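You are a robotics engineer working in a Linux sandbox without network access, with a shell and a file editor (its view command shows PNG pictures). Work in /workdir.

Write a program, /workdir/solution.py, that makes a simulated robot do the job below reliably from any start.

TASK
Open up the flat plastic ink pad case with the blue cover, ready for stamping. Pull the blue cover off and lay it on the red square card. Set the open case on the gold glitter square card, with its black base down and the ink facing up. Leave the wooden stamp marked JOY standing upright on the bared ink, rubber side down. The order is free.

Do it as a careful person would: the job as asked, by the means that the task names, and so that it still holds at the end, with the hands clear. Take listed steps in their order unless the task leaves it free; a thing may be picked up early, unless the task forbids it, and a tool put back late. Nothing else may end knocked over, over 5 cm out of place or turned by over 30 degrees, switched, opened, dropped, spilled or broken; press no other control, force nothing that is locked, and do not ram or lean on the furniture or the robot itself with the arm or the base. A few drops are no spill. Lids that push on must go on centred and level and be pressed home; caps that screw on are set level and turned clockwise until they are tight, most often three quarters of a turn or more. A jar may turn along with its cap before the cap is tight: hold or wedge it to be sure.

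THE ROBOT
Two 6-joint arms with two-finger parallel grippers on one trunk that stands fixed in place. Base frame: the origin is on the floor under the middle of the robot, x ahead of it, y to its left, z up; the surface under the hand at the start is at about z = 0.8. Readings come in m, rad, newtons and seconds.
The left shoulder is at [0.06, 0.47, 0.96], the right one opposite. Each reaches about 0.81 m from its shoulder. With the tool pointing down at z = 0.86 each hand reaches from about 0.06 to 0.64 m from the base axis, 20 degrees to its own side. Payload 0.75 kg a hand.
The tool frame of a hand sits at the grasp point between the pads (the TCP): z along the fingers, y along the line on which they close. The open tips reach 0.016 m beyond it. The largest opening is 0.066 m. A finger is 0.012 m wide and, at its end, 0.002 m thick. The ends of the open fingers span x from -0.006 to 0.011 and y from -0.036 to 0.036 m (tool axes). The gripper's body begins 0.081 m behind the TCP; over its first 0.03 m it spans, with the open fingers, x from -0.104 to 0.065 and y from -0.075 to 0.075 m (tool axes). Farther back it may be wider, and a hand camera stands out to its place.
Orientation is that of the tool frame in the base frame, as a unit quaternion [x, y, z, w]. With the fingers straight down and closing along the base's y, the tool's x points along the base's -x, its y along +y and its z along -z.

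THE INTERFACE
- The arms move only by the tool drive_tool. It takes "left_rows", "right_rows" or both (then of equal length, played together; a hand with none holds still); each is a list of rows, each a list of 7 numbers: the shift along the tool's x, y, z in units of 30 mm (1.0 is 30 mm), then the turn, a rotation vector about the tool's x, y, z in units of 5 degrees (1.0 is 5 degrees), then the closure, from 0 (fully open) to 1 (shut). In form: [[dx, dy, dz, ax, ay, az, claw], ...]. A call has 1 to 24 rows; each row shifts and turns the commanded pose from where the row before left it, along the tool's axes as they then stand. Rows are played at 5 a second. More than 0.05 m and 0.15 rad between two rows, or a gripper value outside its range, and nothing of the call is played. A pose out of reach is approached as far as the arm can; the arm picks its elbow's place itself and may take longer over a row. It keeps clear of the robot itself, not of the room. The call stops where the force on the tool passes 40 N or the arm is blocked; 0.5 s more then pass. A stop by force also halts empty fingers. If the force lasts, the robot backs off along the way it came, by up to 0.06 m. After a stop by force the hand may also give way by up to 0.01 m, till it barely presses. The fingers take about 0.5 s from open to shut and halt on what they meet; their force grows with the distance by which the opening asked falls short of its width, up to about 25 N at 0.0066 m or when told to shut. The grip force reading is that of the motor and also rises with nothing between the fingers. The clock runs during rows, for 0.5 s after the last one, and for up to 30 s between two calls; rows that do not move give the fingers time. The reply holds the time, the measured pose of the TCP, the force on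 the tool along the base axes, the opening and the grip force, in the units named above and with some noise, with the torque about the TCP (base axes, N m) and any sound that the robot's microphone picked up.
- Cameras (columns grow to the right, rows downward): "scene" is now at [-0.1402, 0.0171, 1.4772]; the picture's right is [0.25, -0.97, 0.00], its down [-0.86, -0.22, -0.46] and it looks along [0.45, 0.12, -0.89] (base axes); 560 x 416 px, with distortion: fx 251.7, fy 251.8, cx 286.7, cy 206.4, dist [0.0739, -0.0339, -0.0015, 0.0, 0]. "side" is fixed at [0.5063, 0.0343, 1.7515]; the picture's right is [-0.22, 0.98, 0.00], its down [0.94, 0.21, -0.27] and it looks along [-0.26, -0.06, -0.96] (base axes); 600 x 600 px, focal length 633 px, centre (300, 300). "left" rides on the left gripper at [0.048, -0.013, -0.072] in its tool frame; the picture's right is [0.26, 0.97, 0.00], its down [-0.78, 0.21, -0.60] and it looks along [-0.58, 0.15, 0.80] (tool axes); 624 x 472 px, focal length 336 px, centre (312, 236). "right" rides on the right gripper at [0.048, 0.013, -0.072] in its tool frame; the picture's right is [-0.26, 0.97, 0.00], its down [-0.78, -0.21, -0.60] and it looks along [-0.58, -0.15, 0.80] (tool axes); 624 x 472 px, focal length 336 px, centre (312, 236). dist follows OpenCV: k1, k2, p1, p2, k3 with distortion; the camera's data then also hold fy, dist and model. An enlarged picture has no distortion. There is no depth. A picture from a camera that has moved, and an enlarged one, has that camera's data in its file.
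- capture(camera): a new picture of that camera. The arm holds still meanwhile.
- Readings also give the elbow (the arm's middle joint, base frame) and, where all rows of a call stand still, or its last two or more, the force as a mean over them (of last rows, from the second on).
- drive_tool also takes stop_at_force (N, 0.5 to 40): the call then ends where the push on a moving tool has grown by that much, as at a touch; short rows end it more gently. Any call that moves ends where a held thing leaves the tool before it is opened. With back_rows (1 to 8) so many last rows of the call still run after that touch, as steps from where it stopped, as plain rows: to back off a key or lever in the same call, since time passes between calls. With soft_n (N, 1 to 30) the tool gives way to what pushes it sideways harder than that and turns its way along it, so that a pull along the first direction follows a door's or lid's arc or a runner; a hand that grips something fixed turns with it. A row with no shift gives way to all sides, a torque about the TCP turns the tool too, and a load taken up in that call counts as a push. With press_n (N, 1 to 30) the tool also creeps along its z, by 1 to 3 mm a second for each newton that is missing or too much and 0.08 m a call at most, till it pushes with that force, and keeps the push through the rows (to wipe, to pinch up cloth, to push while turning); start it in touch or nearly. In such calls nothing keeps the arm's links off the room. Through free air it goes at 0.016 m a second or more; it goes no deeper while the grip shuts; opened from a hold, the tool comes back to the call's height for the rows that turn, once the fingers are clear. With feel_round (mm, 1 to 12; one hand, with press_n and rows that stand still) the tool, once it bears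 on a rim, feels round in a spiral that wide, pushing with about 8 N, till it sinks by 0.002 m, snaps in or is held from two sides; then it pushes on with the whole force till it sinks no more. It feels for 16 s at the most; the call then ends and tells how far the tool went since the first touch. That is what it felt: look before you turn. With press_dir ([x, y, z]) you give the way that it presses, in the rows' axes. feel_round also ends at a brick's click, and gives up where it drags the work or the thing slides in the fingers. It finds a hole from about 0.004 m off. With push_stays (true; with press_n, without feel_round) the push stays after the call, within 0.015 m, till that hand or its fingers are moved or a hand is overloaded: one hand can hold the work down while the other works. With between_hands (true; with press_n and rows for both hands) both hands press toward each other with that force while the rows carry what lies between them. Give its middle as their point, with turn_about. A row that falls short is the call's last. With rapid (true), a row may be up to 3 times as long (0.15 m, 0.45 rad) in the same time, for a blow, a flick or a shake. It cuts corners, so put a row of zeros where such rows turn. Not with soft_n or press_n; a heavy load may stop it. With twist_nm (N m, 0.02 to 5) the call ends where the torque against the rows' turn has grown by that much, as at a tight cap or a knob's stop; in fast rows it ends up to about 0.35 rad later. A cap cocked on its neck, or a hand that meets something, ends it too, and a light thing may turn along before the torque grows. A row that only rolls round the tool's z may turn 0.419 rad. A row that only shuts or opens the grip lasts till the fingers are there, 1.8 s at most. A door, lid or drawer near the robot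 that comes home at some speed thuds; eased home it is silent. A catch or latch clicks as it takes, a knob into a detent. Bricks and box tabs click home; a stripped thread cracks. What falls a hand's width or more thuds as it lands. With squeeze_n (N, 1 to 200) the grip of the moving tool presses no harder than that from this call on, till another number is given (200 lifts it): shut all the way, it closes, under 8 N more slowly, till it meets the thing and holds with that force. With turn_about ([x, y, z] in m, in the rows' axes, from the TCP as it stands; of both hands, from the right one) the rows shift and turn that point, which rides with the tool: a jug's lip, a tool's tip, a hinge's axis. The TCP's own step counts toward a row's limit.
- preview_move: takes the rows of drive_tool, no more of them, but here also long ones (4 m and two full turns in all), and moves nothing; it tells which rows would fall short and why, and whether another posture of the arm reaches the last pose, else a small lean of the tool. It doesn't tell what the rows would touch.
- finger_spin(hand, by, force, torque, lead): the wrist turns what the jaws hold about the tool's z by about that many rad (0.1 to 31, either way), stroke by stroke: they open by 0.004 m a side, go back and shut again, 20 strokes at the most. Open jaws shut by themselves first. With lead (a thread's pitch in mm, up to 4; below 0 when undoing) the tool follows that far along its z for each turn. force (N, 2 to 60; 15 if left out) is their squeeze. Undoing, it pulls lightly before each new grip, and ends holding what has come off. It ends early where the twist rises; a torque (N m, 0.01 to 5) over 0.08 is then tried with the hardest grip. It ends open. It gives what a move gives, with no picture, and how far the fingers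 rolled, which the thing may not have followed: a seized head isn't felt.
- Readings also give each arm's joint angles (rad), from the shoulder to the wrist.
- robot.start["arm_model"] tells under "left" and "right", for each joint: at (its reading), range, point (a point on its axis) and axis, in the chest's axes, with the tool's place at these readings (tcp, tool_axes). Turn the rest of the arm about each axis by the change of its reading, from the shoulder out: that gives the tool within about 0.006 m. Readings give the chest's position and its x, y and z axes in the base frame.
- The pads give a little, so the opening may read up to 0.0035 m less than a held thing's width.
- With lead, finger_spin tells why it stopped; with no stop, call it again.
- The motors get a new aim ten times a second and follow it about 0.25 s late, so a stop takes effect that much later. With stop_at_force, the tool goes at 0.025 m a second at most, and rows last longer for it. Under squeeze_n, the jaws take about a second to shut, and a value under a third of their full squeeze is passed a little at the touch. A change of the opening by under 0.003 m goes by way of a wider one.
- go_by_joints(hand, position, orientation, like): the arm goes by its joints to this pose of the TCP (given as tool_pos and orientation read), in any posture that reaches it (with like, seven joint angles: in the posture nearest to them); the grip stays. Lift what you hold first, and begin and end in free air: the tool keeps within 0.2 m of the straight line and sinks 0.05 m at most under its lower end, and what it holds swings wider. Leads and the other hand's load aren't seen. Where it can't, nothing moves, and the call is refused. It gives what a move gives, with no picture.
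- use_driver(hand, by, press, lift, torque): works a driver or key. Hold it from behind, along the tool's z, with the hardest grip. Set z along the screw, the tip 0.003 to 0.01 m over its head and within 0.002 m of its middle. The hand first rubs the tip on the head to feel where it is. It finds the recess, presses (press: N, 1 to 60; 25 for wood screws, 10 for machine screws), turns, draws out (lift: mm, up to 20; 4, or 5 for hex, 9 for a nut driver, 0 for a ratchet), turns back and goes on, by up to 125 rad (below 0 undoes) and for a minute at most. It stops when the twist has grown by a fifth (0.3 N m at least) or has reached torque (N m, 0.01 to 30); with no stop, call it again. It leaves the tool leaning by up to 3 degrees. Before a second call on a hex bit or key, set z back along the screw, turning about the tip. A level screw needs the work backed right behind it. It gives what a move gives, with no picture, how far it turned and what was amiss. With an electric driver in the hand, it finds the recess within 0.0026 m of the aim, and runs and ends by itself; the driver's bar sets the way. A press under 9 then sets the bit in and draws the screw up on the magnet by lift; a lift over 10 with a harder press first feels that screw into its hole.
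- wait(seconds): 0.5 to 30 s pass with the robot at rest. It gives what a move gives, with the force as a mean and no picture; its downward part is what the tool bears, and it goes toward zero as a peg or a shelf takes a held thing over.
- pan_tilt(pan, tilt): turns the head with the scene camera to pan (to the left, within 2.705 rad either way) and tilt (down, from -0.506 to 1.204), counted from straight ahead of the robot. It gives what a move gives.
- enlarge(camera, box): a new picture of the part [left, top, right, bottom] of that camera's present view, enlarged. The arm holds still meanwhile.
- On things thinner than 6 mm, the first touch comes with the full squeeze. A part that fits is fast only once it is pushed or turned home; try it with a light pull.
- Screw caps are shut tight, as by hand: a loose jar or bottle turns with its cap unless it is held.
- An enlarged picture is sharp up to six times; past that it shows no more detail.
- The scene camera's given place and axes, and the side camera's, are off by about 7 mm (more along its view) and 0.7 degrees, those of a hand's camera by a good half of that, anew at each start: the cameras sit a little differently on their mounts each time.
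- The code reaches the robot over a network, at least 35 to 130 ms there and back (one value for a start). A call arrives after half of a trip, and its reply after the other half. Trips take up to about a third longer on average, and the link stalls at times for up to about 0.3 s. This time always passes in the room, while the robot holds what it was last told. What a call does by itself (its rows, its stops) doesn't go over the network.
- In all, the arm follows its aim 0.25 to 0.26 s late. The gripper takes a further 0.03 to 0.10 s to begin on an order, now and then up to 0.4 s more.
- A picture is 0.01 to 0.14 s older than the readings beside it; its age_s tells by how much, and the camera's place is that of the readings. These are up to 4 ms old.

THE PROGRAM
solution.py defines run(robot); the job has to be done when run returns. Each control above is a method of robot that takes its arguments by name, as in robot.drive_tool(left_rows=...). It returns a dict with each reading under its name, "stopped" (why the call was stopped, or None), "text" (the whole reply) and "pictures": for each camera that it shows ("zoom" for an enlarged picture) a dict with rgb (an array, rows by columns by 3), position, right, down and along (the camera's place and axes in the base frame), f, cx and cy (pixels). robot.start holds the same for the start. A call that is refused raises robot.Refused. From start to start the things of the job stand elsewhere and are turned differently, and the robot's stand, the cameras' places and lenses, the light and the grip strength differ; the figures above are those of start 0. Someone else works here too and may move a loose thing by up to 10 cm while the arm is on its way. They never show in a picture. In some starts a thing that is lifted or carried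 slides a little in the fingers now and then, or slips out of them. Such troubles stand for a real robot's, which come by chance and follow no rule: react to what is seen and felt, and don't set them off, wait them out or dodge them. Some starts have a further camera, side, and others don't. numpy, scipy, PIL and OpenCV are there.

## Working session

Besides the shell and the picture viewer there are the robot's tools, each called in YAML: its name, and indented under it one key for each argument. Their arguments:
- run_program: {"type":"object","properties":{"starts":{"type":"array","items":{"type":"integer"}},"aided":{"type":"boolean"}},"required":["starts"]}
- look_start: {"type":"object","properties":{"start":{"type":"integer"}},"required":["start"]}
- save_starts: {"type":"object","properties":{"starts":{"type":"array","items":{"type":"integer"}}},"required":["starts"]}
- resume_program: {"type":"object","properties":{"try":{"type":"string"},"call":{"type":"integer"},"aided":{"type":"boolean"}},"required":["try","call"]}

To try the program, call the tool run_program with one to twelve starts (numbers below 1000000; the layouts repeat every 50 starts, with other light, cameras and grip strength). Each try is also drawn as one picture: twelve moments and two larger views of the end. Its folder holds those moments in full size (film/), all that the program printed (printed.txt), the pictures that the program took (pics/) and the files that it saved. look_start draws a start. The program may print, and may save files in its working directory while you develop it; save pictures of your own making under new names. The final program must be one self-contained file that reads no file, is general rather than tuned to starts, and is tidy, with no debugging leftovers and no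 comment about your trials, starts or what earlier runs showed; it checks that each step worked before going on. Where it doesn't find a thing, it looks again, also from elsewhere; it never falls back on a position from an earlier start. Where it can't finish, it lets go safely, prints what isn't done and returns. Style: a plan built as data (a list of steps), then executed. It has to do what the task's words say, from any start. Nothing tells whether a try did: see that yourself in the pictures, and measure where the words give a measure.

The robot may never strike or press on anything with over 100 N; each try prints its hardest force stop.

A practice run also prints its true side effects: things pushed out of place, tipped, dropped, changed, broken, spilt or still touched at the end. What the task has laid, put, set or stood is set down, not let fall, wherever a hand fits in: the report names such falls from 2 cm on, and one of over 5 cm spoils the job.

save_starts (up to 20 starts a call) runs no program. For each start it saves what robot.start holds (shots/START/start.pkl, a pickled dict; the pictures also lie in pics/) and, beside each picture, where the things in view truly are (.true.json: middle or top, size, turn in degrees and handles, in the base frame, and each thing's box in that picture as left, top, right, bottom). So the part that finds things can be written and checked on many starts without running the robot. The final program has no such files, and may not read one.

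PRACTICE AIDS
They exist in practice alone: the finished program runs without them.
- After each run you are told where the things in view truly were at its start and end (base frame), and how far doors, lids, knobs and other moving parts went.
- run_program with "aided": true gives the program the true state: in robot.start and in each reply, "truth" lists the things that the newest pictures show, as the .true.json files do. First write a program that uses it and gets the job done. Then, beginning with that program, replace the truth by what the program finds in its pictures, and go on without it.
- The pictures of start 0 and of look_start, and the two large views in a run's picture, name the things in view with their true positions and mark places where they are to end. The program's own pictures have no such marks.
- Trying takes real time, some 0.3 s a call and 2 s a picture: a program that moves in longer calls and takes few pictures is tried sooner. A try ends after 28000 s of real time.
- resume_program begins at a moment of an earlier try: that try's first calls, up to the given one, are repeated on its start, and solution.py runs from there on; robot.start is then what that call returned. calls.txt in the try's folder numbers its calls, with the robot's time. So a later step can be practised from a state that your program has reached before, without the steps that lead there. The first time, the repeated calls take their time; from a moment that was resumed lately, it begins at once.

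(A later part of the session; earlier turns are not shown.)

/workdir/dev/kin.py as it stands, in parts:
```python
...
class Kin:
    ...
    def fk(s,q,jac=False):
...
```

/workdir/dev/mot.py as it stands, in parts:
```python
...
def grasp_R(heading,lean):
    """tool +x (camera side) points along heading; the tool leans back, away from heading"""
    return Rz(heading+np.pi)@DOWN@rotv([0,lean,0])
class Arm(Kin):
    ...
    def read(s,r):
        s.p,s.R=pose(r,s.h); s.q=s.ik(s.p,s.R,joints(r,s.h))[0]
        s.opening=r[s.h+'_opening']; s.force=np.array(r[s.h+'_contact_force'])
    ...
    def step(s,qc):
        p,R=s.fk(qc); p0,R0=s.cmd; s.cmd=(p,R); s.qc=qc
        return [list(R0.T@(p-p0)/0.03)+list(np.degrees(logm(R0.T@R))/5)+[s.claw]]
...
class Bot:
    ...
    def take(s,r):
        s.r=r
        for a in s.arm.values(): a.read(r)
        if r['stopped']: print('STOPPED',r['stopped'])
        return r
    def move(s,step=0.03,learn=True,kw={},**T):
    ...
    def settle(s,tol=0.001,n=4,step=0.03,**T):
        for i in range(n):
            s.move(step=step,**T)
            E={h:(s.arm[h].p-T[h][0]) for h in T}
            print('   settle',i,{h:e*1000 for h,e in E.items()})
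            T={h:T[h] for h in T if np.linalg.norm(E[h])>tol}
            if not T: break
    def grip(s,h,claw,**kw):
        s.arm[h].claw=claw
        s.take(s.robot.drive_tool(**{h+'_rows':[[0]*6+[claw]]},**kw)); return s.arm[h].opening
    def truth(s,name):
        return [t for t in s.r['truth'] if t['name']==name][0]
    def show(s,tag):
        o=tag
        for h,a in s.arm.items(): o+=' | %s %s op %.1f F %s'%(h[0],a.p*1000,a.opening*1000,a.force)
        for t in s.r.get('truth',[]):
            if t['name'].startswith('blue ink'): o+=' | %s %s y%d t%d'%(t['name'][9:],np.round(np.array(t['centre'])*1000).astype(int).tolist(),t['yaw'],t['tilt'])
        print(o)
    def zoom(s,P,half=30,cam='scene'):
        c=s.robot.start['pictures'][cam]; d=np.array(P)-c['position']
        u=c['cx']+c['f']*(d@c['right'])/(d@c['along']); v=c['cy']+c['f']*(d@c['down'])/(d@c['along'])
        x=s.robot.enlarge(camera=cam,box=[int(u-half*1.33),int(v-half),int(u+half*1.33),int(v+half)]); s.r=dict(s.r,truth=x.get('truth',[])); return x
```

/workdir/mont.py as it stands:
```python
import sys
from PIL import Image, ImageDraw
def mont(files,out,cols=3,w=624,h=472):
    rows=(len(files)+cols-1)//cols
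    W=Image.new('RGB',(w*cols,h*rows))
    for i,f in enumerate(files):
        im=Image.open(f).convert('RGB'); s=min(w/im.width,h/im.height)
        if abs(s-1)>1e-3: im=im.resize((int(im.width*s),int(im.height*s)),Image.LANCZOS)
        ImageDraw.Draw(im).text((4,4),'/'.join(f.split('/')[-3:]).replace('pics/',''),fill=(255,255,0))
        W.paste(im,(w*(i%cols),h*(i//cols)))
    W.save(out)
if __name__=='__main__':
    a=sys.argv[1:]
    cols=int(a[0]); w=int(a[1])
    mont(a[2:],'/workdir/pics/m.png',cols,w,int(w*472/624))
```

View /workdir/pics/m.png

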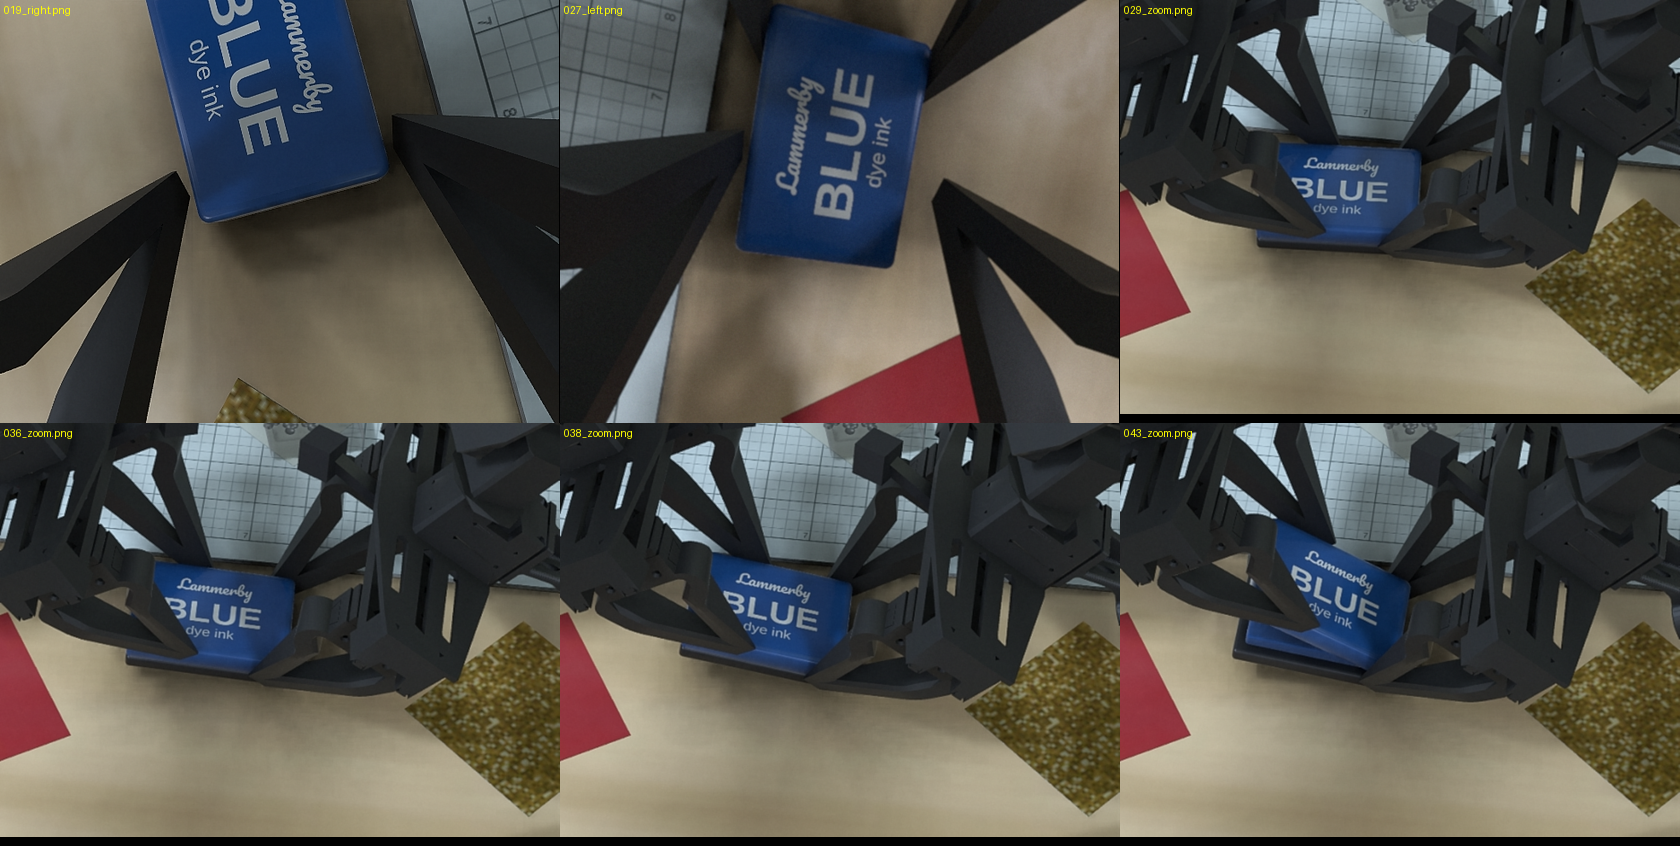

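```bash
cd /workdir; cat > solution.py <<'E'
import sys; sys.path.insert(0,'/workdir/dev')
from mot import *
def run(robot):
    b=Bot(robot); L,R=b.arm['left'],b.arm['right']
    c=np.array(b.truth('blue ink pad lid')['centre']); c[2]=0.8
    al=np.radians(35); ar=np.radians(33)
    RL=grasp_R(-np.pi/2,al); RR=grasp_R(np.pi/2,ar)
    tipL=c+[0.002,0.016,0.013]; tipR=c+[0.004,-0.008,0.007]
    pL=tipL-RL[:,2]*0.016; pR=tipR-RR[:,2]*0.016
    b.settle(left=(pL+[0,0.05,0.08],RL),right=(pR+[0,-0.06,0.08],RR),n=2)
    b.settle(right=(pR+[0,0,0.03],RR),n=1)
    b.settle(right=(pR+[0,0,0.004],RR),step=0.008,n=2); b.show('r above')
    for dz in (-0.003,):
        b.move(right=(pR+[0,0,dz],RR),learn=False); b.show('r %g'%dz)
    robot.capture(camera='right'); b.zoom(c+[0,0,0.02])
    b.grip('right',1,squeeze_n=14); b.show('r grip')
    b.settle(left=(pL+[0,0.005,0.03],RL),n=2); robot.capture(camera='left'); b.show('l above')
    b.settle(left=(pL,RL),step=0.008,n=3); robot.capture(camera='left')
    b.grip('left',1); b.zoom(c+[0,0,0.02]); b.show('l grip')
    qL=L.qc.copy(); qR=R.qc.copy()
    JL=L.fk(L.q,True)[2]; JR=R.fk(R.q,True)[2]
    kp=np.array([320,80,320,320,320,320.])
    mid=lambda a:(a.hi+a.lo)/2
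    q0L=L.q.copy(); q0R=R.q.copy()
    for F in (2,4,6,8,10,12,14,16,18):
        dL=JL.T@np.r_[0,0,F,0,0,0]/kp; dR=JR.T@np.r_[0,0,-F*1.3,0,0,0]/kp
        eL=np.where(dL>0,L.hi,L.lo); eL[[0,3,4,5]]=mid(L)[[0,3,4,5]]
        b.take(robot.drive_tool(left_rows=L.step(q0L+dL+eL)+[[0]*6+[1]],right_rows=R.step(q0R+dR+mid(R))+[[0]*6+[1]]))
        b.zoom(c+[0,0,0.02]); b.show('pull %g'%F)
        if L.p[2]-pL[2]>0.015: break
    b.grip('right',0);b.zoom(c+[0,0,0.02]); b.show('open')
    b.move(left=(pL+[0,0.02,0.06],RL)); b.zoom(c+[0,0,0.02]); b.show('lift')
    robot.capture(camera='right'); robot.capture(camera='left')
E
```

```text
(no output)
```

run_program:
  starts: [1]
  aided: true

```text
start 1: the program crashed; ended at 27 s after 39 calls; force stops 2, the hardest at 40 N; side effects: ink blue/cap is still touched; picture: runs/006_start1/film.png
truly, at the start (base frame, m): blue ink pad middle [0.42, 0.07, 0.807], turned -90.0 degrees; red square card middle [0.367, 0.188, 0.8], turned 31.0 degrees; gold glitter card middle [0.389, -0.075, 0.8], turned 138.0 degrees; joy stamp middle [0.291, -0.108, 0.813], turned 112.0 degrees; blue ink pad lid middle [0.42, 0.07, 0.812], turned -90.0 degrees; small acrylic block middle [0.562, 0.042, 0.809], turned -75.0 degrees; medium silver snowflake middle [0.577, 0.052, 0.804], turned -88.0 degrees; teal sparkle pen middle [0.477, -0.315, 0.806], turned 92.0 degrees; glue nozzle middle [0.617, 0.062, 0.816], turned -5.0 degrees; silver sparkle pen middle [0.514, -0.318, 0.806], turned 95.0 degrees; fine-tip glue bottle middle [0.614, 0.022, 0.816], turned -5.0 degrees; small silver snowflake middle [0.619, 0.083, 0.804], turned -67.0 degrees; white card panel middle [0.618, 0.045, 0.804], turned -129.0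 degrees; grid paper pad middle [0.624, 0.039, 0.802], turned -90.0 degrees; teal pen cap middle [0.479, -0.37, 0.806], turned 92.0 degrees; large acrylic block middle [0.505, 0.325, 0.806], turned -82.0 degrees
truly, at the end (base frame, m): blue ink pad middle [0.426, 0.073, 0.807], turned -90.0 degrees; red square card middle [0.367, 0.188, 0.8], turned 31.0 degrees; gold glitter card middle [0.389, -0.075, 0.8], turned 138.0 degrees; joy stamp middle [0.291, -0.108, 0.813], turned 112.0 degrees; blue ink pad lid middle [0.426, 0.072, 0.815], turned -91.0 degrees; small acrylic block middle [0.562, 0.042, 0.809], turned -75.0 degrees; medium silver snowflake middle [0.577, 0.052, 0.804], turned -88.0 degrees; glue nozzle middle [0.617, 0.062, 0.816], turned -5.0 degrees; fine-tip glue bottle middle [0.614, 0.022, 0.816], turned -5.0 degrees; white card panel middle [0.618, 0.045, 0.804], turned -129.0 degrees; small silver snowflake middle [0.619, 0.083, 0.804], turned -67.0 degrees; grid paper pad middle [0.624, 0.039, 0.802], turned -90.0 degrees; large silver snowflake middle [0.634, 0.016, 0.804], turned -33.0 degrees; large acrylic block middle [0.505, 0.325, 0.806], turned -82.0 degrees; cream note card middle [0.605, 0.325, 0.8], turned -87.0 degrees; aqua snowflake middle [0.732, -0.128, 0.817], turned -77.0 degrees
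 -8.8 -12.2  19. ] | pad [425, 72, 807] y-90 t0 | pad lid [425, 72, 814] y-90 t3
pull 8 | l [427.   96.5 829.3] op 51.0 F [  8.6  -5.  -21.8] | r [427.3  56.3 819.7] op 51.7 F [ 2.1 -0.4 28. ] | pad [425, 72, 807] y-90 t0 | pad lid [425, 72, 814] y-90 t3
STOPPED stopped in row 2 (right hand): the force on the tool passed its limit at 40 N (the readings are from after the stop); the commanded pose is now the measured one
pull 10 | l [427.   96.  829.5] op 51.0 F [ 0.   0.  -0.3] | r [427.4  55.7 820.3] op 51.7 F [-14.4 -15.9  -0.4] | pad [425, 72, 807] y-90 t0 | pad lid [426, 72, 815] y-90 t3
pull 12 | l [427.   96.1 829.6] op 51.0 F [ 5.7 -4.2 -4.5] | r [427.5  55.9 820.2] op 51.7 F [-7.6 -9.5  7.3] | pad [425, 72, 807] y-90 t0 | pad lid [426, 72, 815] y-90 t3
pull 14 | l [427.2  96.7 829.6] op 51.0 F [  1.7  -1.9 -10.7] | r [427.6  56.4 820. ] op 51.7 F [-10.1 -12.4  15.5] | pad [426, 73, 807] y-90 t0 | pad lid [426, 72, 815] y-90 t3
pull 16 | l [427.3  96.9 829.6] op 51.0 F [  7.5  -6.4 -12.9] | r [427.8  56.8 819.9] op 51.7 F [-16.7 -17.3  20. ] | pad [426, 73, 807] y-90 t0 | pad lid [426, 73, 815] y-91 t4
STOPPED stopped in row 2 (right hand): the force on the tool passed its limit at 40 N (the readings are from after the stop); the commanded pose is now the measured one
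pull 18 | l [427.3  96.7 829.8] op 51.0 F [ 1.2 -1.3  0.9] | r [427.9  56.5 820.5] op 51.7 F [-14.9 -15.9  -0.9] | pad [426, 73, 807] y-90 t0 | pad lid [426, 72, 815] y-90 t3
open | l [427.3  96.7 829.8] op 51.0 F [ 2.1 -0.7 -0.2] | r [428.6  57.4 820.9] op 66.0 F [10.  11.   0.8] | pad [426, 73, 807] y-90 t0 | pad lid [426, 72, 815] y-91 t3
Traceback (most recent call last):
  File "solution.py", line 32, in run
    b.move(left=(pL+[0,0.02,0.06],RL)); b.zoom(c+[0,0,0.02]); b.show('lift')
    ~~~~~~^^^^^^^^^^^^^^^^^^^^^^^^^^^^
  File "/workdir/dev/mot.py", line 57, in move
    s.take(s.robot.drive_tool(**{h+'_rows':rows[h][i:i+24] for h in T},**kw))
           ~~~~~~~~~~~~~~~~~~^^^^^^^^^^^^^^^^^^^^^^^^^^^^^^^^^^^^^^^^^^^^^^^
Refused: row 1 steps farther than a row can; nothing moved
```

```bash
cd /workdir/runs/006_start1; grep -E "^(r |l |pull)" printed.txt | head -9 | cut -c1-200; cd pics;  F=($(ls *zoom.png)); G=($(ls *right.png)); H=($(ls *left.png)); python3 ../../../mont.py 3 560 ${G[-1]} ${H[-1]} ${F[1]} ${F[3]} ${F[5]} ${F[-1]}
```

```text
r above | l [420.9 145.5 905.3] op 66.0 F [ 9.4 -4.9 -1.7] | r [423.4  54.  824. ] op 66.0 F [-1.7 -1.9  4.5] | pad [420, 70, 807] y-90 t0 | pad lid [420, 70, 812] y-90 t0
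r -0.003 | l [420.8 145.5 905.3] op 66.0 F [ 9.8 -3.9 -2.4] | r [423.   53.9 820.3] op 65.6 F [-14.1 -13.2   8.5] | pad [420, 70, 807] y-90 t0 | pad lid [420, 70, 812] y-90 t0
r grip | l [420.7 145.5 905.4] op 66.0 F [ 8.3 -4.3 -2.3] | r [426.8  53.8 819.8] op 52.0 F [-15.2 -18.    5.6] | pad [425, 70, 807] y-90 t0 | pad lid [425, 70, 812] y-90 t0
l above | l [423.2  98.7 856.2] op 66.0 F [-15.4  10.6   1.8] | r [426.8  53.8 819.8] op 52.0 F [-13.  -15.6   5.1] | pad [425, 70, 807] y-90 t0 | pad lid [425, 70, 812] y-90 t0
l grip | l [424.8  96.1 826.2] op 51.0 F [-4.2  3.3 -1.8] | r [425.6  55.1 820. ] op 52.0 F [1.4 2.  6.9] | pad [424, 71, 807] y-90 t0 | pad lid [424, 71, 813] y-90 t0
pull 2 | l [425.2  96.2 826.9] op 51.0 F [-3.1  1.1 -7.4] | r [426.   55.4 820.5] op 52.0 F [-6.6 -6.7  7.1] | pad [424, 72, 807] y-90 t1 | pad lid [424, 72, 813] y-90 t1
pull 4 | l [425.9  96.4 827.9] op 51.0 F [ 2.2 -1.5 -8.7] | r [426.8  55.9 820. ] op 52.4 F [-14.  -15.1  12.7] | pad [425, 72, 807] y-90 t0 | pad lid [425, 72, 813] y-90 t2
pull 6 | l [426.6  96.7 828.8] op 51.0 F [  3.9  -2.5 -19.9] | r [427.2  56.1 819.8] op 52.0 F [ -8.8 -12.2  19. ] | pad [425, 72, 807] y-90 t0 | pad lid [425, 72, 814] y-90 t3
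pull 8 | l [427.   96.5 829.3] op 51.0 F [  8.6  -5.  -21.8] | r [427.3  56.3 819.7] op 51.7 F [ 2.1 -0.4 28. ] | pad [425, 72, 807] y-90 t0 | pad lid [425, 72, 814] y-90 t3
```

View /workdir/pics/m.png

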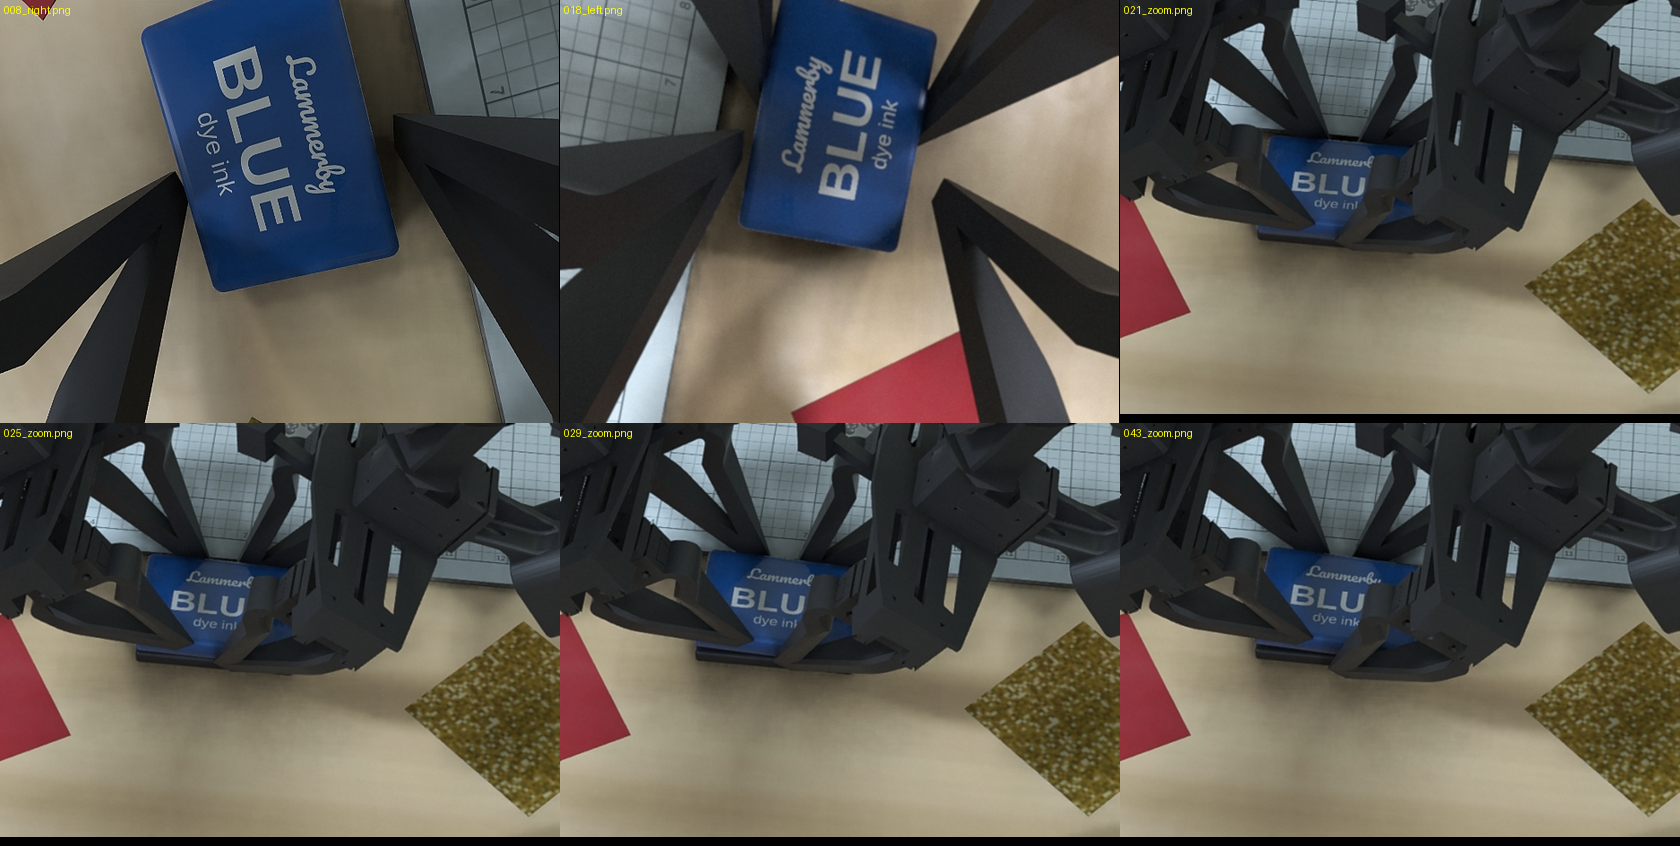

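```bash
cd /workdir; sed -n 12,22p runs/006_start1/calls.txt | tr '\n' ';'; cat > solution.py <<'E'
import sys; sys.path.insert(0,'/workdir/dev')
from mot import *
def run(robot):
    st=pickle.load(open('/workdir/shots/1/start.pkl','rb'))
    r=robot.start
    if 'arm_model' not in r: r['arm_model']=st['arm_model']
    r['pictures']=st['pictures']
    b=Bot(robot); L,R=b.arm['left'],b.arm['right']; L.claw=R.claw=1
    c=np.array([0.42,0.07,0.8])
    def up(a,dz): return [list(a.R.T@[0,0,dz]/0.03)+[0,0,0,a.claw]]
    b.zoom(c+[0,0,0.02]); b.show('start')
    for i in range(8):
        b.take(robot.drive_tool(left_rows=up(L,0.004))); b.zoom(c+[0,0,0.02]); b.show('pull %d'%(4*i+4))
    b.grip('right',0.1);b.zoom(c+[0,0,0.02]); b.show('open')
    for i in range(3):
        b.take(robot.drive_tool(left_rows=up(L,0.01))); b.zoom(c+[0,0,0.02]); b.show('lift %d'%(10*i+10))
    robot.capture(camera='right'); robot.capture(camera='left')
E
```

```text
12 12.3 s capture;13 13.7 s drive_tool;14 14.4 s drive_tool;15 15.2 s drive_tool;16 15.2 s capture;17 16.7 s drive_tool;18 16.8 s enlarge;19 17.7 s drive_tool;20 17.8 s enlarge;21 18.8 s drive_tool;22 18.8 s enlarge;
```

resume_program:
  try: "runs/006_start1"
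  call: 17
  aided: true

```text
start 1: the program ran to its end; ended at 27 s after 27 calls; force stops 0; side effects: ink blue/cap is still touched; picture: runs/007_start1/film.png
truly, at the start (base frame, m): blue ink pad middle [0.42, 0.07, 0.807], turned -90.0 degrees; red square card middle [0.367, 0.188, 0.8], turned 31.0 degrees; gold glitter card middle [0.389, -0.075, 0.8], turned 138.0 degrees; joy stamp middle [0.291, -0.108, 0.813], turned 112.0 degrees; blue ink pad lid middle [0.42, 0.07, 0.812], turned -90.0 degrees; small acrylic block middle [0.562, 0.042, 0.809], turned -75.0 degrees; medium silver snowflake middle [0.577, 0.052, 0.804], turned -88.0 degrees; teal sparkle pen middle [0.477, -0.315, 0.806], turned 92.0 degrees; glue nozzle middle [0.617, 0.062, 0.816], turned -5.0 degrees; silver sparkle pen middle [0.514, -0.318, 0.806], turned 95.0 degrees; fine-tip glue bottle middle [0.614, 0.022, 0.816], turned -5.0 degrees; small silver snowflake middle [0.619, 0.083, 0.804], turned -67.0 degrees; white card panel middle [0.618, 0.045, 0.804], turned -129.0 degrees; grid paper pad middle [0.624, 0.039, 0.802], turned -90.0 degrees; teal pen cap middle [0.479, -0.37, 0.806], turned 92.0 degrees; large acrylic block middle [0.505, 0.325, 0.806], turned -82.0 degrees
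truly, at the end (base frame, m): blue ink pad middle [0.419, 0.077, 0.807], turned -90.0 degrees; red square card middle [0.367, 0.188, 0.8], turned 31.0 degrees; gold glitter card middle [0.389, -0.075, 0.8], turned 138.0 degrees; joy stamp middle [0.291, -0.108, 0.813], turned 112.0 degrees; blue ink pad lid middle [0.422, 0.073, 0.87], turned -90.0 degrees; small acrylic block middle [0.562, 0.042, 0.809], turned -75.0 degrees; medium silver snowflake middle [0.577, 0.052, 0.804], turned -88.0 degrees; glue nozzle middle [0.617, 0.062, 0.816], turned -5.0 degrees; fine-tip glue bottle middle [0.614, 0.022, 0.816], turned -5.0 degrees; white card panel middle [0.618, 0.045, 0.804], turned -129.0 degrees; small silver snowflake middle [0.619, 0.083, 0.804], turned -67.0 degrees; grid paper pad middle [0.624, 0.039, 0.802], turned -90.0 degrees; large silver snowflake middle [0.634, 0.016, 0.804], turned -33.0 degrees; large acrylic block middle [0.505, 0.325, 0.806], turned -82.0 degrees; cream note card middle [0.605, 0.325, 0.8], turned -87.0 degrees; aqua snowflake middle [0.732, -0.128, 0.817], turned -77.0 degrees
start | l [424.9  95.8 826.1] op 51.0 F [-4.   3.9 -2.8] | r [425.7  55.  820. ] op 52.0 F [1.9 0.9 7.1] | pad [424, 71, 807] y-90 t0 | pad lid [424, 71, 813] y-90 t0
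pull 4 | l [424.6  96.3 826.6] op 51.0 F [-4.8  2.4 -4.9] | r [425.3  55.5 820.3] op 52.0 F [1.5 1.5 7.3] | pad [423, 72, 807] y-90 t1 | pad lid [423, 72, 813] y-90 t1
pull 8 | l [424.1  96.9 827. ] op 51.0 F [ 2.3 -3.1 -8.5] | r [424.8  56.2 820.3] op 52.0 F [-0.2  1.7  7.2] | pad [423, 73, 807] y-90 t1 | pad lid [423, 72, 813] y-90 t1
pull 12 | l [423.6  97.6 827.2] op 51.0 F [  1.   -0.6 -11.8] | r [424.   57.  820.7] op 52.0 F [-0.1  1.   7. ] | pad [422, 73, 808] y-90 t1 | pad lid [422, 73, 813] y-90 t1
pull 16 | l [422.9  98.1 827.7] op 51.0 F [  5.1  -5.3 -13.7] | r [423.1  57.7 820.7] op 52.0 F [0.1 0.6 7.3] | pad [421, 74, 808] y-90 t2 | pad lid [421, 74, 813] y-90 t2
pull 20 | l [421.8  98.6 828.7] op 51.0 F [ 10.1  -7.3 -22.6] | r [422.2  58.7 821.1] op 52.0 F [-0.4  1.1  8.4] | pad [420, 75, 808] y-90 t2 | pad lid [420, 75, 814] y-90 t2
pull 24 | l [421.1  99.6 830.2] op 51.0 F [  6.7  -5.5 -23.8] | r [421.2  59.4 821.2] op 52.0 F [-1.7  2.1  8.5] | pad [419, 76, 808] y-90 t2 | pad lid [419, 76, 815] y-90 t3
pull 28 | l [420.6 100.  831.4] op 51.0 F [  3.6  -3.7 -23.6] | r [420.7  59.8 821.4] op 52.0 F [-1.1  2.2  8. ] | pad [419, 76, 808] y-90 t2 | pad lid [419, 76, 816] y-90 t4
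pull 32 | l [420.6 100.  835.5] op 51.0 F [  4.1  -3.8 -23.9] | r [420.9  60.1 821.3] op 51.7 F [-0.5  2.6  7.9] | pad [419, 77, 809] y-90 t2 | pad lid [419, 77, 819] y-91 t8
open | l [424.   96.4 855. ] op 51.0 F [-1.7  0.7 -9. ] | r [423.3  57.8 820.1] op 59.8 F [1.4 4.1 5.9] | pad [419, 77, 807] y-90 t0 | pad lid [423, 73, 838] y-90 t8
lift 10 | l [423.9  96.  865.3] op 51.0 F [ -1.8   1.  -10. ] | r [423.3  57.8 820. ] op 59.8 F [2.2 4.4 5.8] | pad [419, 77, 807] y-90 t0 | pad lid [423, 72, 849] y-90 t8
lift 20 | l [422.8  96.5 875.6] op 51.0 F [-0.6  0.9 -9.9] | r [423.3  57.8 820. ] op 59.8 F [1.6 2.7 5.7] | pad [419, 77, 807] y-90 t0 | pad lid [422, 73, 859] y-90 t8
lift 30 | l [423.   96.1 885.9] op 51.0 F [ -1.8   0.2 -10.2] | r [423.3  57.8 820. ] op 59.8 F [1.5 3.7 6.2] | pad [419, 77, 807] y-90 t0 | pad lid [422, 73, 869] y-90 t8
```

```bash
cd /workdir/runs/007_start1/pics;  F=($(ls *zoom.png)); G=($(ls *right.png)); H=($(ls *left.png)); python3 ../../../mont.py 2 700 ${G[-1]} ${H[-1]} ${F[8]} ${F[-1]}
```

```text
(no output)
```

View /workdir/pics/m.png

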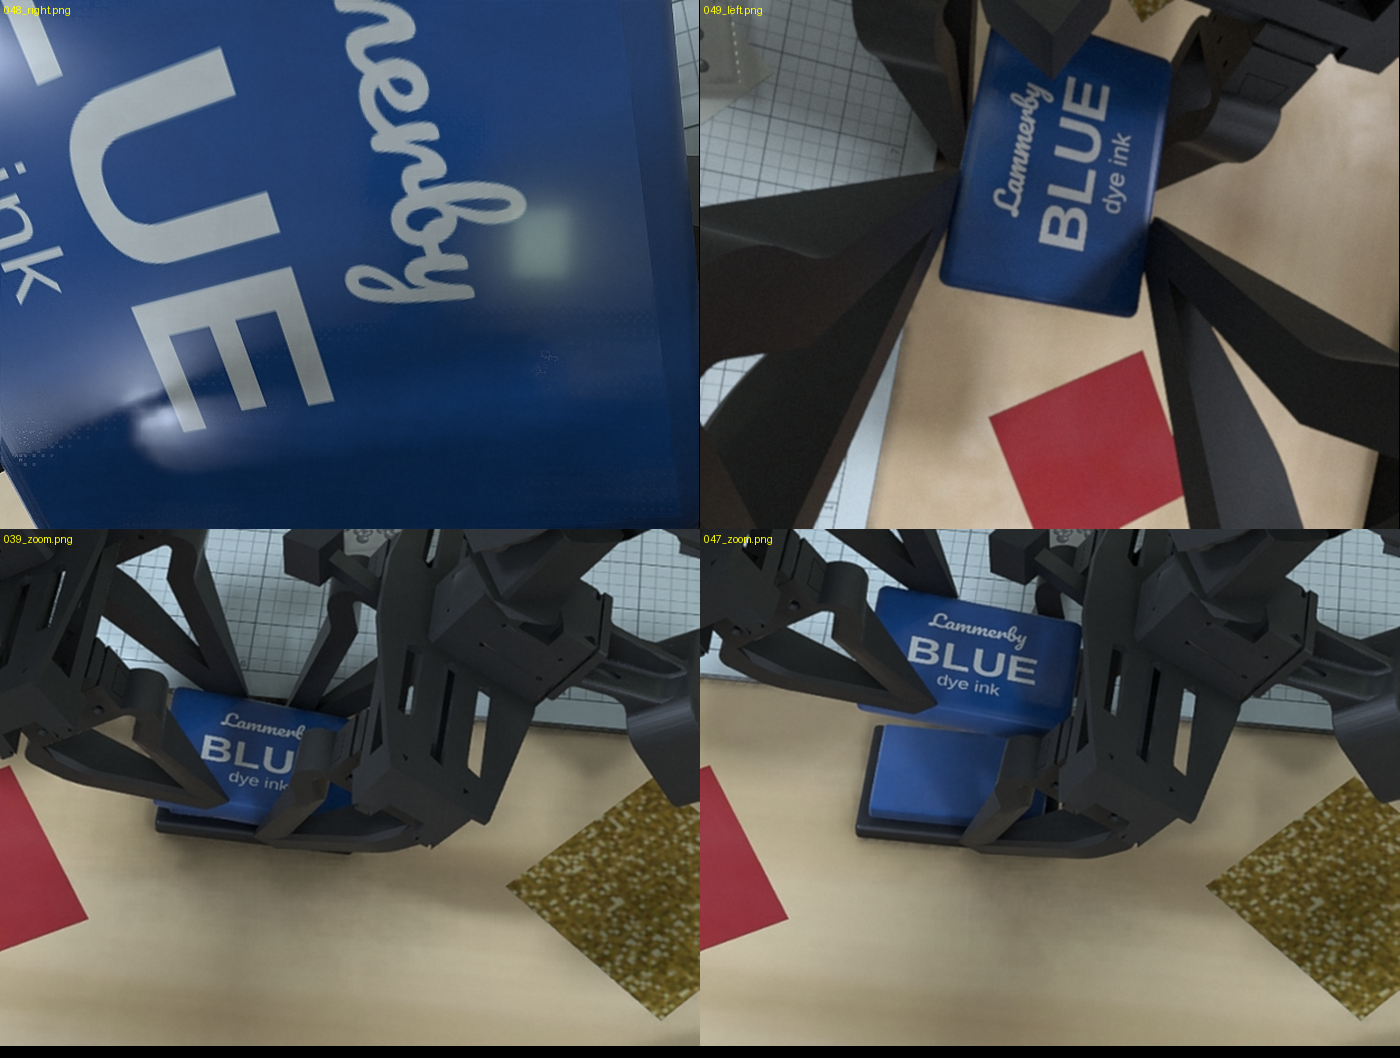

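```bash
cd /workdir; cat > solution.py <<'E'
import sys; sys.path.insert(0,'/workdir/dev')
from mot import *
SQ=float(open('/workdir/dev/param.txt').read())
def run(robot):
    st=pickle.load(open('/workdir/shots/1/start.pkl','rb'))
    r=robot.start
    if 'arm_model' not in r: r['arm_model']=st['arm_model']
    r['pictures']=st['pictures']
    b=Bot(robot); L,R=b.arm['left'],b.arm['right']; L.claw=R.claw=1
    c=np.array([0.42,0.07,0.8])
    def up(a,dz): return [list(a.R.T@[0,0,dz]/0.03)+[0,0,0,a.claw]]
    b.take(robot.drive_tool(right_rows=[[0]*6+[1]]*5,squeeze_n=SQ)); print(b.r['right_gripper_force'],b.r['left_gripper_force'])
    z0=L.p[2]
    for i in range(12):
        b.take(robot.drive_tool(left_rows=up(L,0.004))); b.zoom(c+[0,0,0.02]); b.show('pull %d'%(4*i+4))
        if L.p[2]-z0>0.009: break
    b.grip('right',0.1);b.zoom(c+[0,0,0.02]); b.show('open')
    b.take(robot.drive_tool(left_rows=up(L,0.01))); b.zoom(c+[0,0,0.02]); b.show('lift')
E
echo 6 > dev/param.txt
```

```text
(no output)
```

resume_program:
  try: "runs/006_start1"
  call: 17
  aided: true

```text
start 1: the program ran to its end; ended at 26 s after 19 calls; force stops 0; side effects: ink blue/cap is still touched; picture: runs/008_start1/film.png
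truly, at the start (base frame, m): blue ink pad middle [0.42, 0.07, 0.807], turned -90.0 degrees; red square card middle [0.367, 0.188, 0.8], turned 31.0 degrees; gold glitter card middle [0.389, -0.075, 0.8], turned 138.0 degrees; joy stamp middle [0.291, -0.108, 0.813], turned 112.0 degrees; blue ink pad lid middle [0.42, 0.07, 0.812], turned -90.0 degrees; small acrylic block middle [0.562, 0.042, 0.809], turned -75.0 degrees; medium silver snowflake middle [0.577, 0.052, 0.804], turned -88.0 degrees; teal sparkle pen middle [0.477, -0.315, 0.806], turned 92.0 degrees; glue nozzle middle [0.617, 0.062, 0.816], turned -5.0 degrees; silver sparkle pen middle [0.514, -0.318, 0.806], turned 95.0 degrees; fine-tip glue bottle middle [0.614, 0.022, 0.816], turned -5.0 degrees; small silver snowflake middle [0.619, 0.083, 0.804], turned -67.0 degrees; white card panel middle [0.618, 0.045, 0.804], turned -129.0 degrees; grid paper pad middle [0.624, 0.039, 0.802], turned -90.0 degrees; teal pen cap middle [0.479, -0.37, 0.806], turned 92.0 degrees; large acrylic block middle [0.505, 0.325, 0.806], turned -82.0 degrees
truly, at the end (base frame, m): blue ink pad middle [0.421, 0.074, 0.807], turned -92.0 degrees; red square card middle [0.367, 0.188, 0.8], turned 31.0 degrees; gold glitter card middle [0.389, -0.075, 0.8], turned 138.0 degrees; joy stamp middle [0.291, -0.108, 0.813], turned 112.0 degrees; blue ink pad lid middle [0.423, 0.072, 0.848], turned -90.0 degrees; small acrylic block middle [0.562, 0.042, 0.809], turned -75.0 degrees; medium silver snowflake middle [0.577, 0.052, 0.804], turned -88.0 degrees; glue nozzle middle [0.617, 0.062, 0.816], turned -5.0 degrees; fine-tip glue bottle middle [0.614, 0.022, 0.816], turned -5.0 degrees; white card panel middle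 [0.618, 0.045, 0.804], turned -129.0 degrees; small silver snowflake middle [0.619, 0.083, 0.804], turned -67.0 degrees; grid paper pad middle [0.624, 0.039, 0.802], turned -90.0 degrees; large silver snowflake middle [0.634, 0.016, 0.804], turned -33.0 degrees; large acrylic block middle [0.505, 0.325, 0.806], turned -82.0 degrees; cream note card middle [0.605, 0.325, 0.8], turned -87.0 degrees; aqua snowflake middle [0.732, -0.128, 0.817], turned -77.0 degrees
7.9 33.0
pull 4 | l [425.1  96.  826.5] op 51.0 F [ 3.4 -3.  -5.8] | r [425.8  55.2 820.2] op 52.4 F [-10.2 -11.2   6.6] | pad [424, 72, 807] y-90 t1 | pad lid [424, 72, 813] y-90 t1
pull 8 | l [423.9  96.6 826.5] op 51.0 F [ 4.4 -2.3 -9.5] | r [424.9  55.8 820.5] op 52.4 F [-4.8 -4.1  5.7] | pad [423, 72, 807] y-90 t1 | pad lid [423, 72, 813] y-90 t1
pull 12 | l [422.9  97.5 827.2] op 51.0 F [ -0.8  -1.4 -10.9] | r [423.5  56.7 820.3] op 52.4 F [-3.8 -0.7  5.7] | pad [422, 73, 807] y-90 t1 | pad lid [422, 73, 813] y-90 t1
pull 16 | l [422.1  98.1 827.9] op 51.0 F [  5.6  -6.4 -12.3] | r [422.9  57.2 820.6] op 52.4 F [-3.  -0.9  6.5] | pad [421, 74, 808] y-90 t1 | pad lid [421, 74, 814] y-90 t1
pull 20 | l [421.6  98.7 829.2] op 51.0 F [  2.4  -2.4 -19.4] | r [422.   58.1 820.6] op 52.4 F [-2.4 -0.8  7.1] | pad [420, 75, 807] y-90 t0 | pad lid [420, 75, 815] y-90 t2
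pull 24 | l [421.5  99.2 831.6] op 51.0 F [  1.6  -1.3 -19.3] | r [422.   58.2 820.7] op 52.4 F [-2.6 -1.2  6.6] | pad [420, 75, 807] y-90 t0 | pad lid [420, 75, 817] y-90 t2
pull 28 | l [424.6  96.4 850.7] op 51.0 F [-1.5  2.4 -9.7] | r [423.2  57.2 820.3] op 51.7 F [-2.1 -0.7  6.3] | pad [421, 74, 807] y-92 t0 | pad lid [424, 72, 837] y-90 t1
open | l [424.6  95.3 852.4] op 51.0 F [ 4.8 -2.2 -8.5] | r [423.3  57.1 820. ] op 59.2 F [4.4 7.8 7.5] | pad [421, 74, 807] y-92 t0 | pad lid [424, 71, 839] y-90 t1
lift | l [423.8  95.5 861.7] op 51.0 F [-3.4  0.8 -9.4] | r [423.3  57.1 819.9] op 59.2 F [4.1 6.5 8. ] | pad [421, 74, 807] y-92 t0 | pad lid [423, 71, 848] y-90 t1
```

```bash
cd /workdir; echo 25 > dev/param.txt
```

```text
(no output)
```

resume_program:
  try: "runs/006_start1"
  call: 17
  aided: true

```text
start 1: the program ran to its end; ended at 30 s after 29 calls; force stops 1, the hardest at 40 N; side effects: ink blue/cap is still touched; picture: runs/009_start1/film.png
truly, at the start (base frame, m): blue ink pad middle [0.42, 0.07, 0.807], turned -90.0 degrees; red square card middle [0.367, 0.188, 0.8], turned 31.0 degrees; gold glitter card middle [0.389, -0.075, 0.8], turned 138.0 degrees; joy stamp middle [0.291, -0.108, 0.813], turned 112.0 degrees; blue ink pad lid middle [0.42, 0.07, 0.812], turned -90.0 degrees; small acrylic block middle [0.562, 0.042, 0.809], turned -75.0 degrees; medium silver snowflake middle [0.577, 0.052, 0.804], turned -88.0 degrees; teal sparkle pen middle [0.477, -0.315, 0.806], turned 92.0 degrees; glue nozzle middle [0.617, 0.062, 0.816], turned -5.0 degrees; silver sparkle pen middle [0.514, -0.318, 0.806], turned 95.0 degrees; fine-tip glue bottle middle [0.614, 0.022, 0.816], turned -5.0 degrees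; small silver snowflake middle [0.619, 0.083, 0.804], turned -67.0 degrees; white card panel middle [0.618, 0.045, 0.804], turned -129.0 degrees; grid paper pad middle [0.624, 0.039, 0.802], turned -90.0 degrees; teal pen cap middle [0.479, -0.37, 0.806], turned 92.0 degrees; large acrylic block middle [0.505, 0.325, 0.806], turned -82.0 degrees
truly, at the end (base frame, m): blue ink pad middle [0.414, 0.08, 0.807], turned -91.0 degrees; red square card middle [0.367, 0.188, 0.8], turned 31.0 degrees; gold glitter card middle [0.389, -0.075, 0.8], turned 138.0 degrees; joy stamp middle [0.291, -0.108, 0.813], turned 112.0 degrees; blue ink pad lid middle [0.413, 0.081, 0.816], turned -90.0 degrees; small acrylic block middle [0.562, 0.042, 0.809], turned -75.0 degrees; medium silver snowflake middle [0.577, 0.052, 0.804], turned -88.0 degrees; glue nozzle middle [0.617, 0.062, 0.816], turned -5.0 degrees; fine-tip glue bottle middle [0.614, 0.022, 0.816], turned -5.0 degrees; white card panel middle [0.618, 0.045, 0.804], turned -129.0 degrees; small silver snowflake middle [0.619, 0.083, 0.804], turned -67.0 degrees; grid paper pad middle [0.624, 0.039, 0.802], turned -90.0 degrees; large silver snowflake middle [0.634, 0.016, 0.804], turned -33.0 degrees; large acrylic block middle [0.505, 0.325, 0.806], turned -82.0 degrees; cream note card middle [0.605, 0.325, 0.8], turned -87.0 degrees; white background card middle [0.52, 0.45, 0.8], turned -94.0 degrees
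[-10.5 -11.4   5.9] | pad [424, 72, 807] y-90 t0 | pad lid [424, 72, 813] y-90 t0
pull 8 | l [424.2  96.7 826.6] op 51.0 F [ 4.6 -3.  -8.9] | r [424.8  55.9 820.3] op 51.7 F [-6.1 -5.5  6.3] | pad [423, 72, 807] y-90 t0 | pad lid [423, 72, 813] y-90 t1
pull 12 | l [423.1  97.5 827. ] op 51.0 F [ 2.5 -3.  -9.8] | r [423.7  56.8 820.4] op 51.7 F [-3.1 -0.9  7.3] | pad [422, 73, 807] y-90 t1 | pad lid [422, 73, 813] y-90 t1
pull 16 | l [422.5  98.3 827.6] op 51.0 F [  6.6  -5.2 -13.5] | r [422.8  57.5 820.7] op 51.7 F [-2.9 -0.6  6.9] | pad [421, 74, 808] y-90 t1 | pad lid [421, 74, 813] y-90 t1
pull 20 | l [421.6  98.9 828.2] op 51.0 F [  3.4  -3.7 -15.3] | r [421.9  58.5 821.1] op 51.7 F [-3.3 -0.4  7.3] | pad [420, 75, 808] y-90 t2 | pad lid [420, 75, 814] y-90 t2
pull 24 | l [421.   99.6 828.7] op 51.0 F [  2.1  -2.7 -23.3] | r [421.   59.3 821.2] op 51.7 F [-3.1  1.1  7.5] | pad [419, 76, 808] y-90 t2 | pad lid [419, 76, 814] y-90 t2
pull 28 | l [420.3 100.1 829.3] op 51.0 F [  7.1  -6.3 -25.6] | r [420.5  59.8 821.4] op 51.7 F [-2.7  0.9  8.4] | pad [418, 76, 808] y-90 t1 | pad lid [419, 76, 815] y-90 t2
pull 32 | l [420.  100.2 830. ] op 51.0 F [  7.8  -7.7 -28.3] | r [420.1  60.3 821.6] op 51.3 F [-2.6  1.8  8. ] | pad [418, 77, 809] y-90 t2 | pad lid [418, 77, 815] y-90 t3
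pull 36 | l [419.4 100.8 830.3] op 51.0 F [ 11.9  -9.4 -30.7] | r [419.5  60.8 821.6] op 51.3 F [-2.2  2.2  7.4] | pad [417, 77, 809] y-90 t2 | pad lid [418, 77, 815] y-90 t3
pull 40 | l [418.7 101.4 830.7] op 51.0 F [ 15.2 -12.7 -32.2] | r [418.8  61.1 822. ] op 51.3 F [-2.9  2.2  7.7] | pad [417, 78, 809] y-90 t2 | pad lid [417, 78, 816] y-90 t4
STOPPED stopped in row 1 (left hand): the force on the tool passed its limit at 40 N (the readings are from after the stop); the commanded pose is now the measured one
pull 44 | l [417.7 101.1 831.1] op 51.0 F [ 1.3 -1.6  0.6] | r [417.7  61.6 822.7] op 51.3 F [-15.3 -16.   -0.7] | pad [416, 78, 809] y-90 t2 | pad lid [416, 78, 816] y-90 t4
pull 48 | l [417.5 101.2 831.2] op 51.0 F [ 3.3 -3.4 -4.3] | r [417.4  61.7 822.8] op 51.3 F [-10.9 -11.9  -1.3] | pad [415, 78, 809] y-90 t2 | pad lid [416, 78, 816] y-90 t4
open | l [417.4 102.4 830.7] op 51.0 F [ 3.9 -4.1 -3.9] | r [418.3  62.7 823. ] op 59.5 F [7.8 9.4 1.7] | pad [416, 79, 807] y-90 t0 | pad lid [416, 79, 816] y-90 t4
lift | l [415.4 104.  831.4] op 51.0 F [ 2.5 -1.  -8.9] | r [418.2  62.6 822.9] op 59.5 F [7.8 8.1 0. ] | pad [414, 80, 807] y-91 t0 | pad lid [413, 81, 816] y-90 t5
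```

```bash
cd /workdir; cat > solution.py <<'E'
import sys; sys.path.insert(0,'/workdir/dev')
from mot import *
import builtins
def run(robot):
    b=Bot(robot); L,R=b.arm['left'],b.arm['right']
    T={}
    for t in b.r['truth']: T[t['name']]=t
    C=lambda n:np.array(T[n]['centre'][:2]+[0.8])
    log=[]
    def cap(h,tag):
        x=robot.capture(camera=h); log.append((tag,h,x['pictures'][h],{k:v for k,v in b.r.items() if k not in('pictures','truth')}))
    def at(h,tip,head,lean):
        Rr=grasp_R(np.radians(head),np.radians(lean)); b.move(**{h:(tip-Rr[:,2]*0.016,Rr)})
    c=C('blue ink pad'); g=C('gold glitter card'); rd=C('red square card'); s=C('joy stamp')
    at('right',np.array([0.36,-0.3,0.98]),90,30)
    for z in (0.16,0.10,0.05):
        at('left',c+[0,0.016,z],-90,35); cap('left','case')
    at('left',c+[0,0.016,0.05],-70,35); cap('left','case')
    at('left',c+[0,0.0,0.06],-90,10); cap('left','case')
    for z in (0.10,0.04):
        at('left',rd+[0,0.016,z],-90,35); cap('left','red')
    at('left',g+[0,0.016,0.08],-70,35); cap('left','gold')
    at('left',np.array([0.34,0.25,0.93]),-90,35); cap('left','fing')
    for cl in (0.25,0.6):
        b.grip('left',cl); cap('left','fing')
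    b.grip('left',0); cap('left','fing')
    x=robot.enlarge(camera='left',box=[150,90,470,290]); log.append(('zoom','left',x['pictures']['zoom'],None))
    for z in (0.15,0.06):
        at('right',g+[0,-0.008,z],100,33); cap('right','gold')
    for z in (0.15,0.06):
        at('right',s+[0,0,z],100,33); cap('right','stamp')
    at('right',s+[0,0,0.06],150,10); cap('right','stamp')
    at('right',s+[0,0,0.08],90,30)
    for cl in (0.25,0.6,0):
        b.grip('right',cl); cap('right','fing')
    pickle.dump((T,{k:v for k,v in robot.start.items() if k!='pictures'},log),open('log.pkl','wb'))
E
```

```text
(no output)
```

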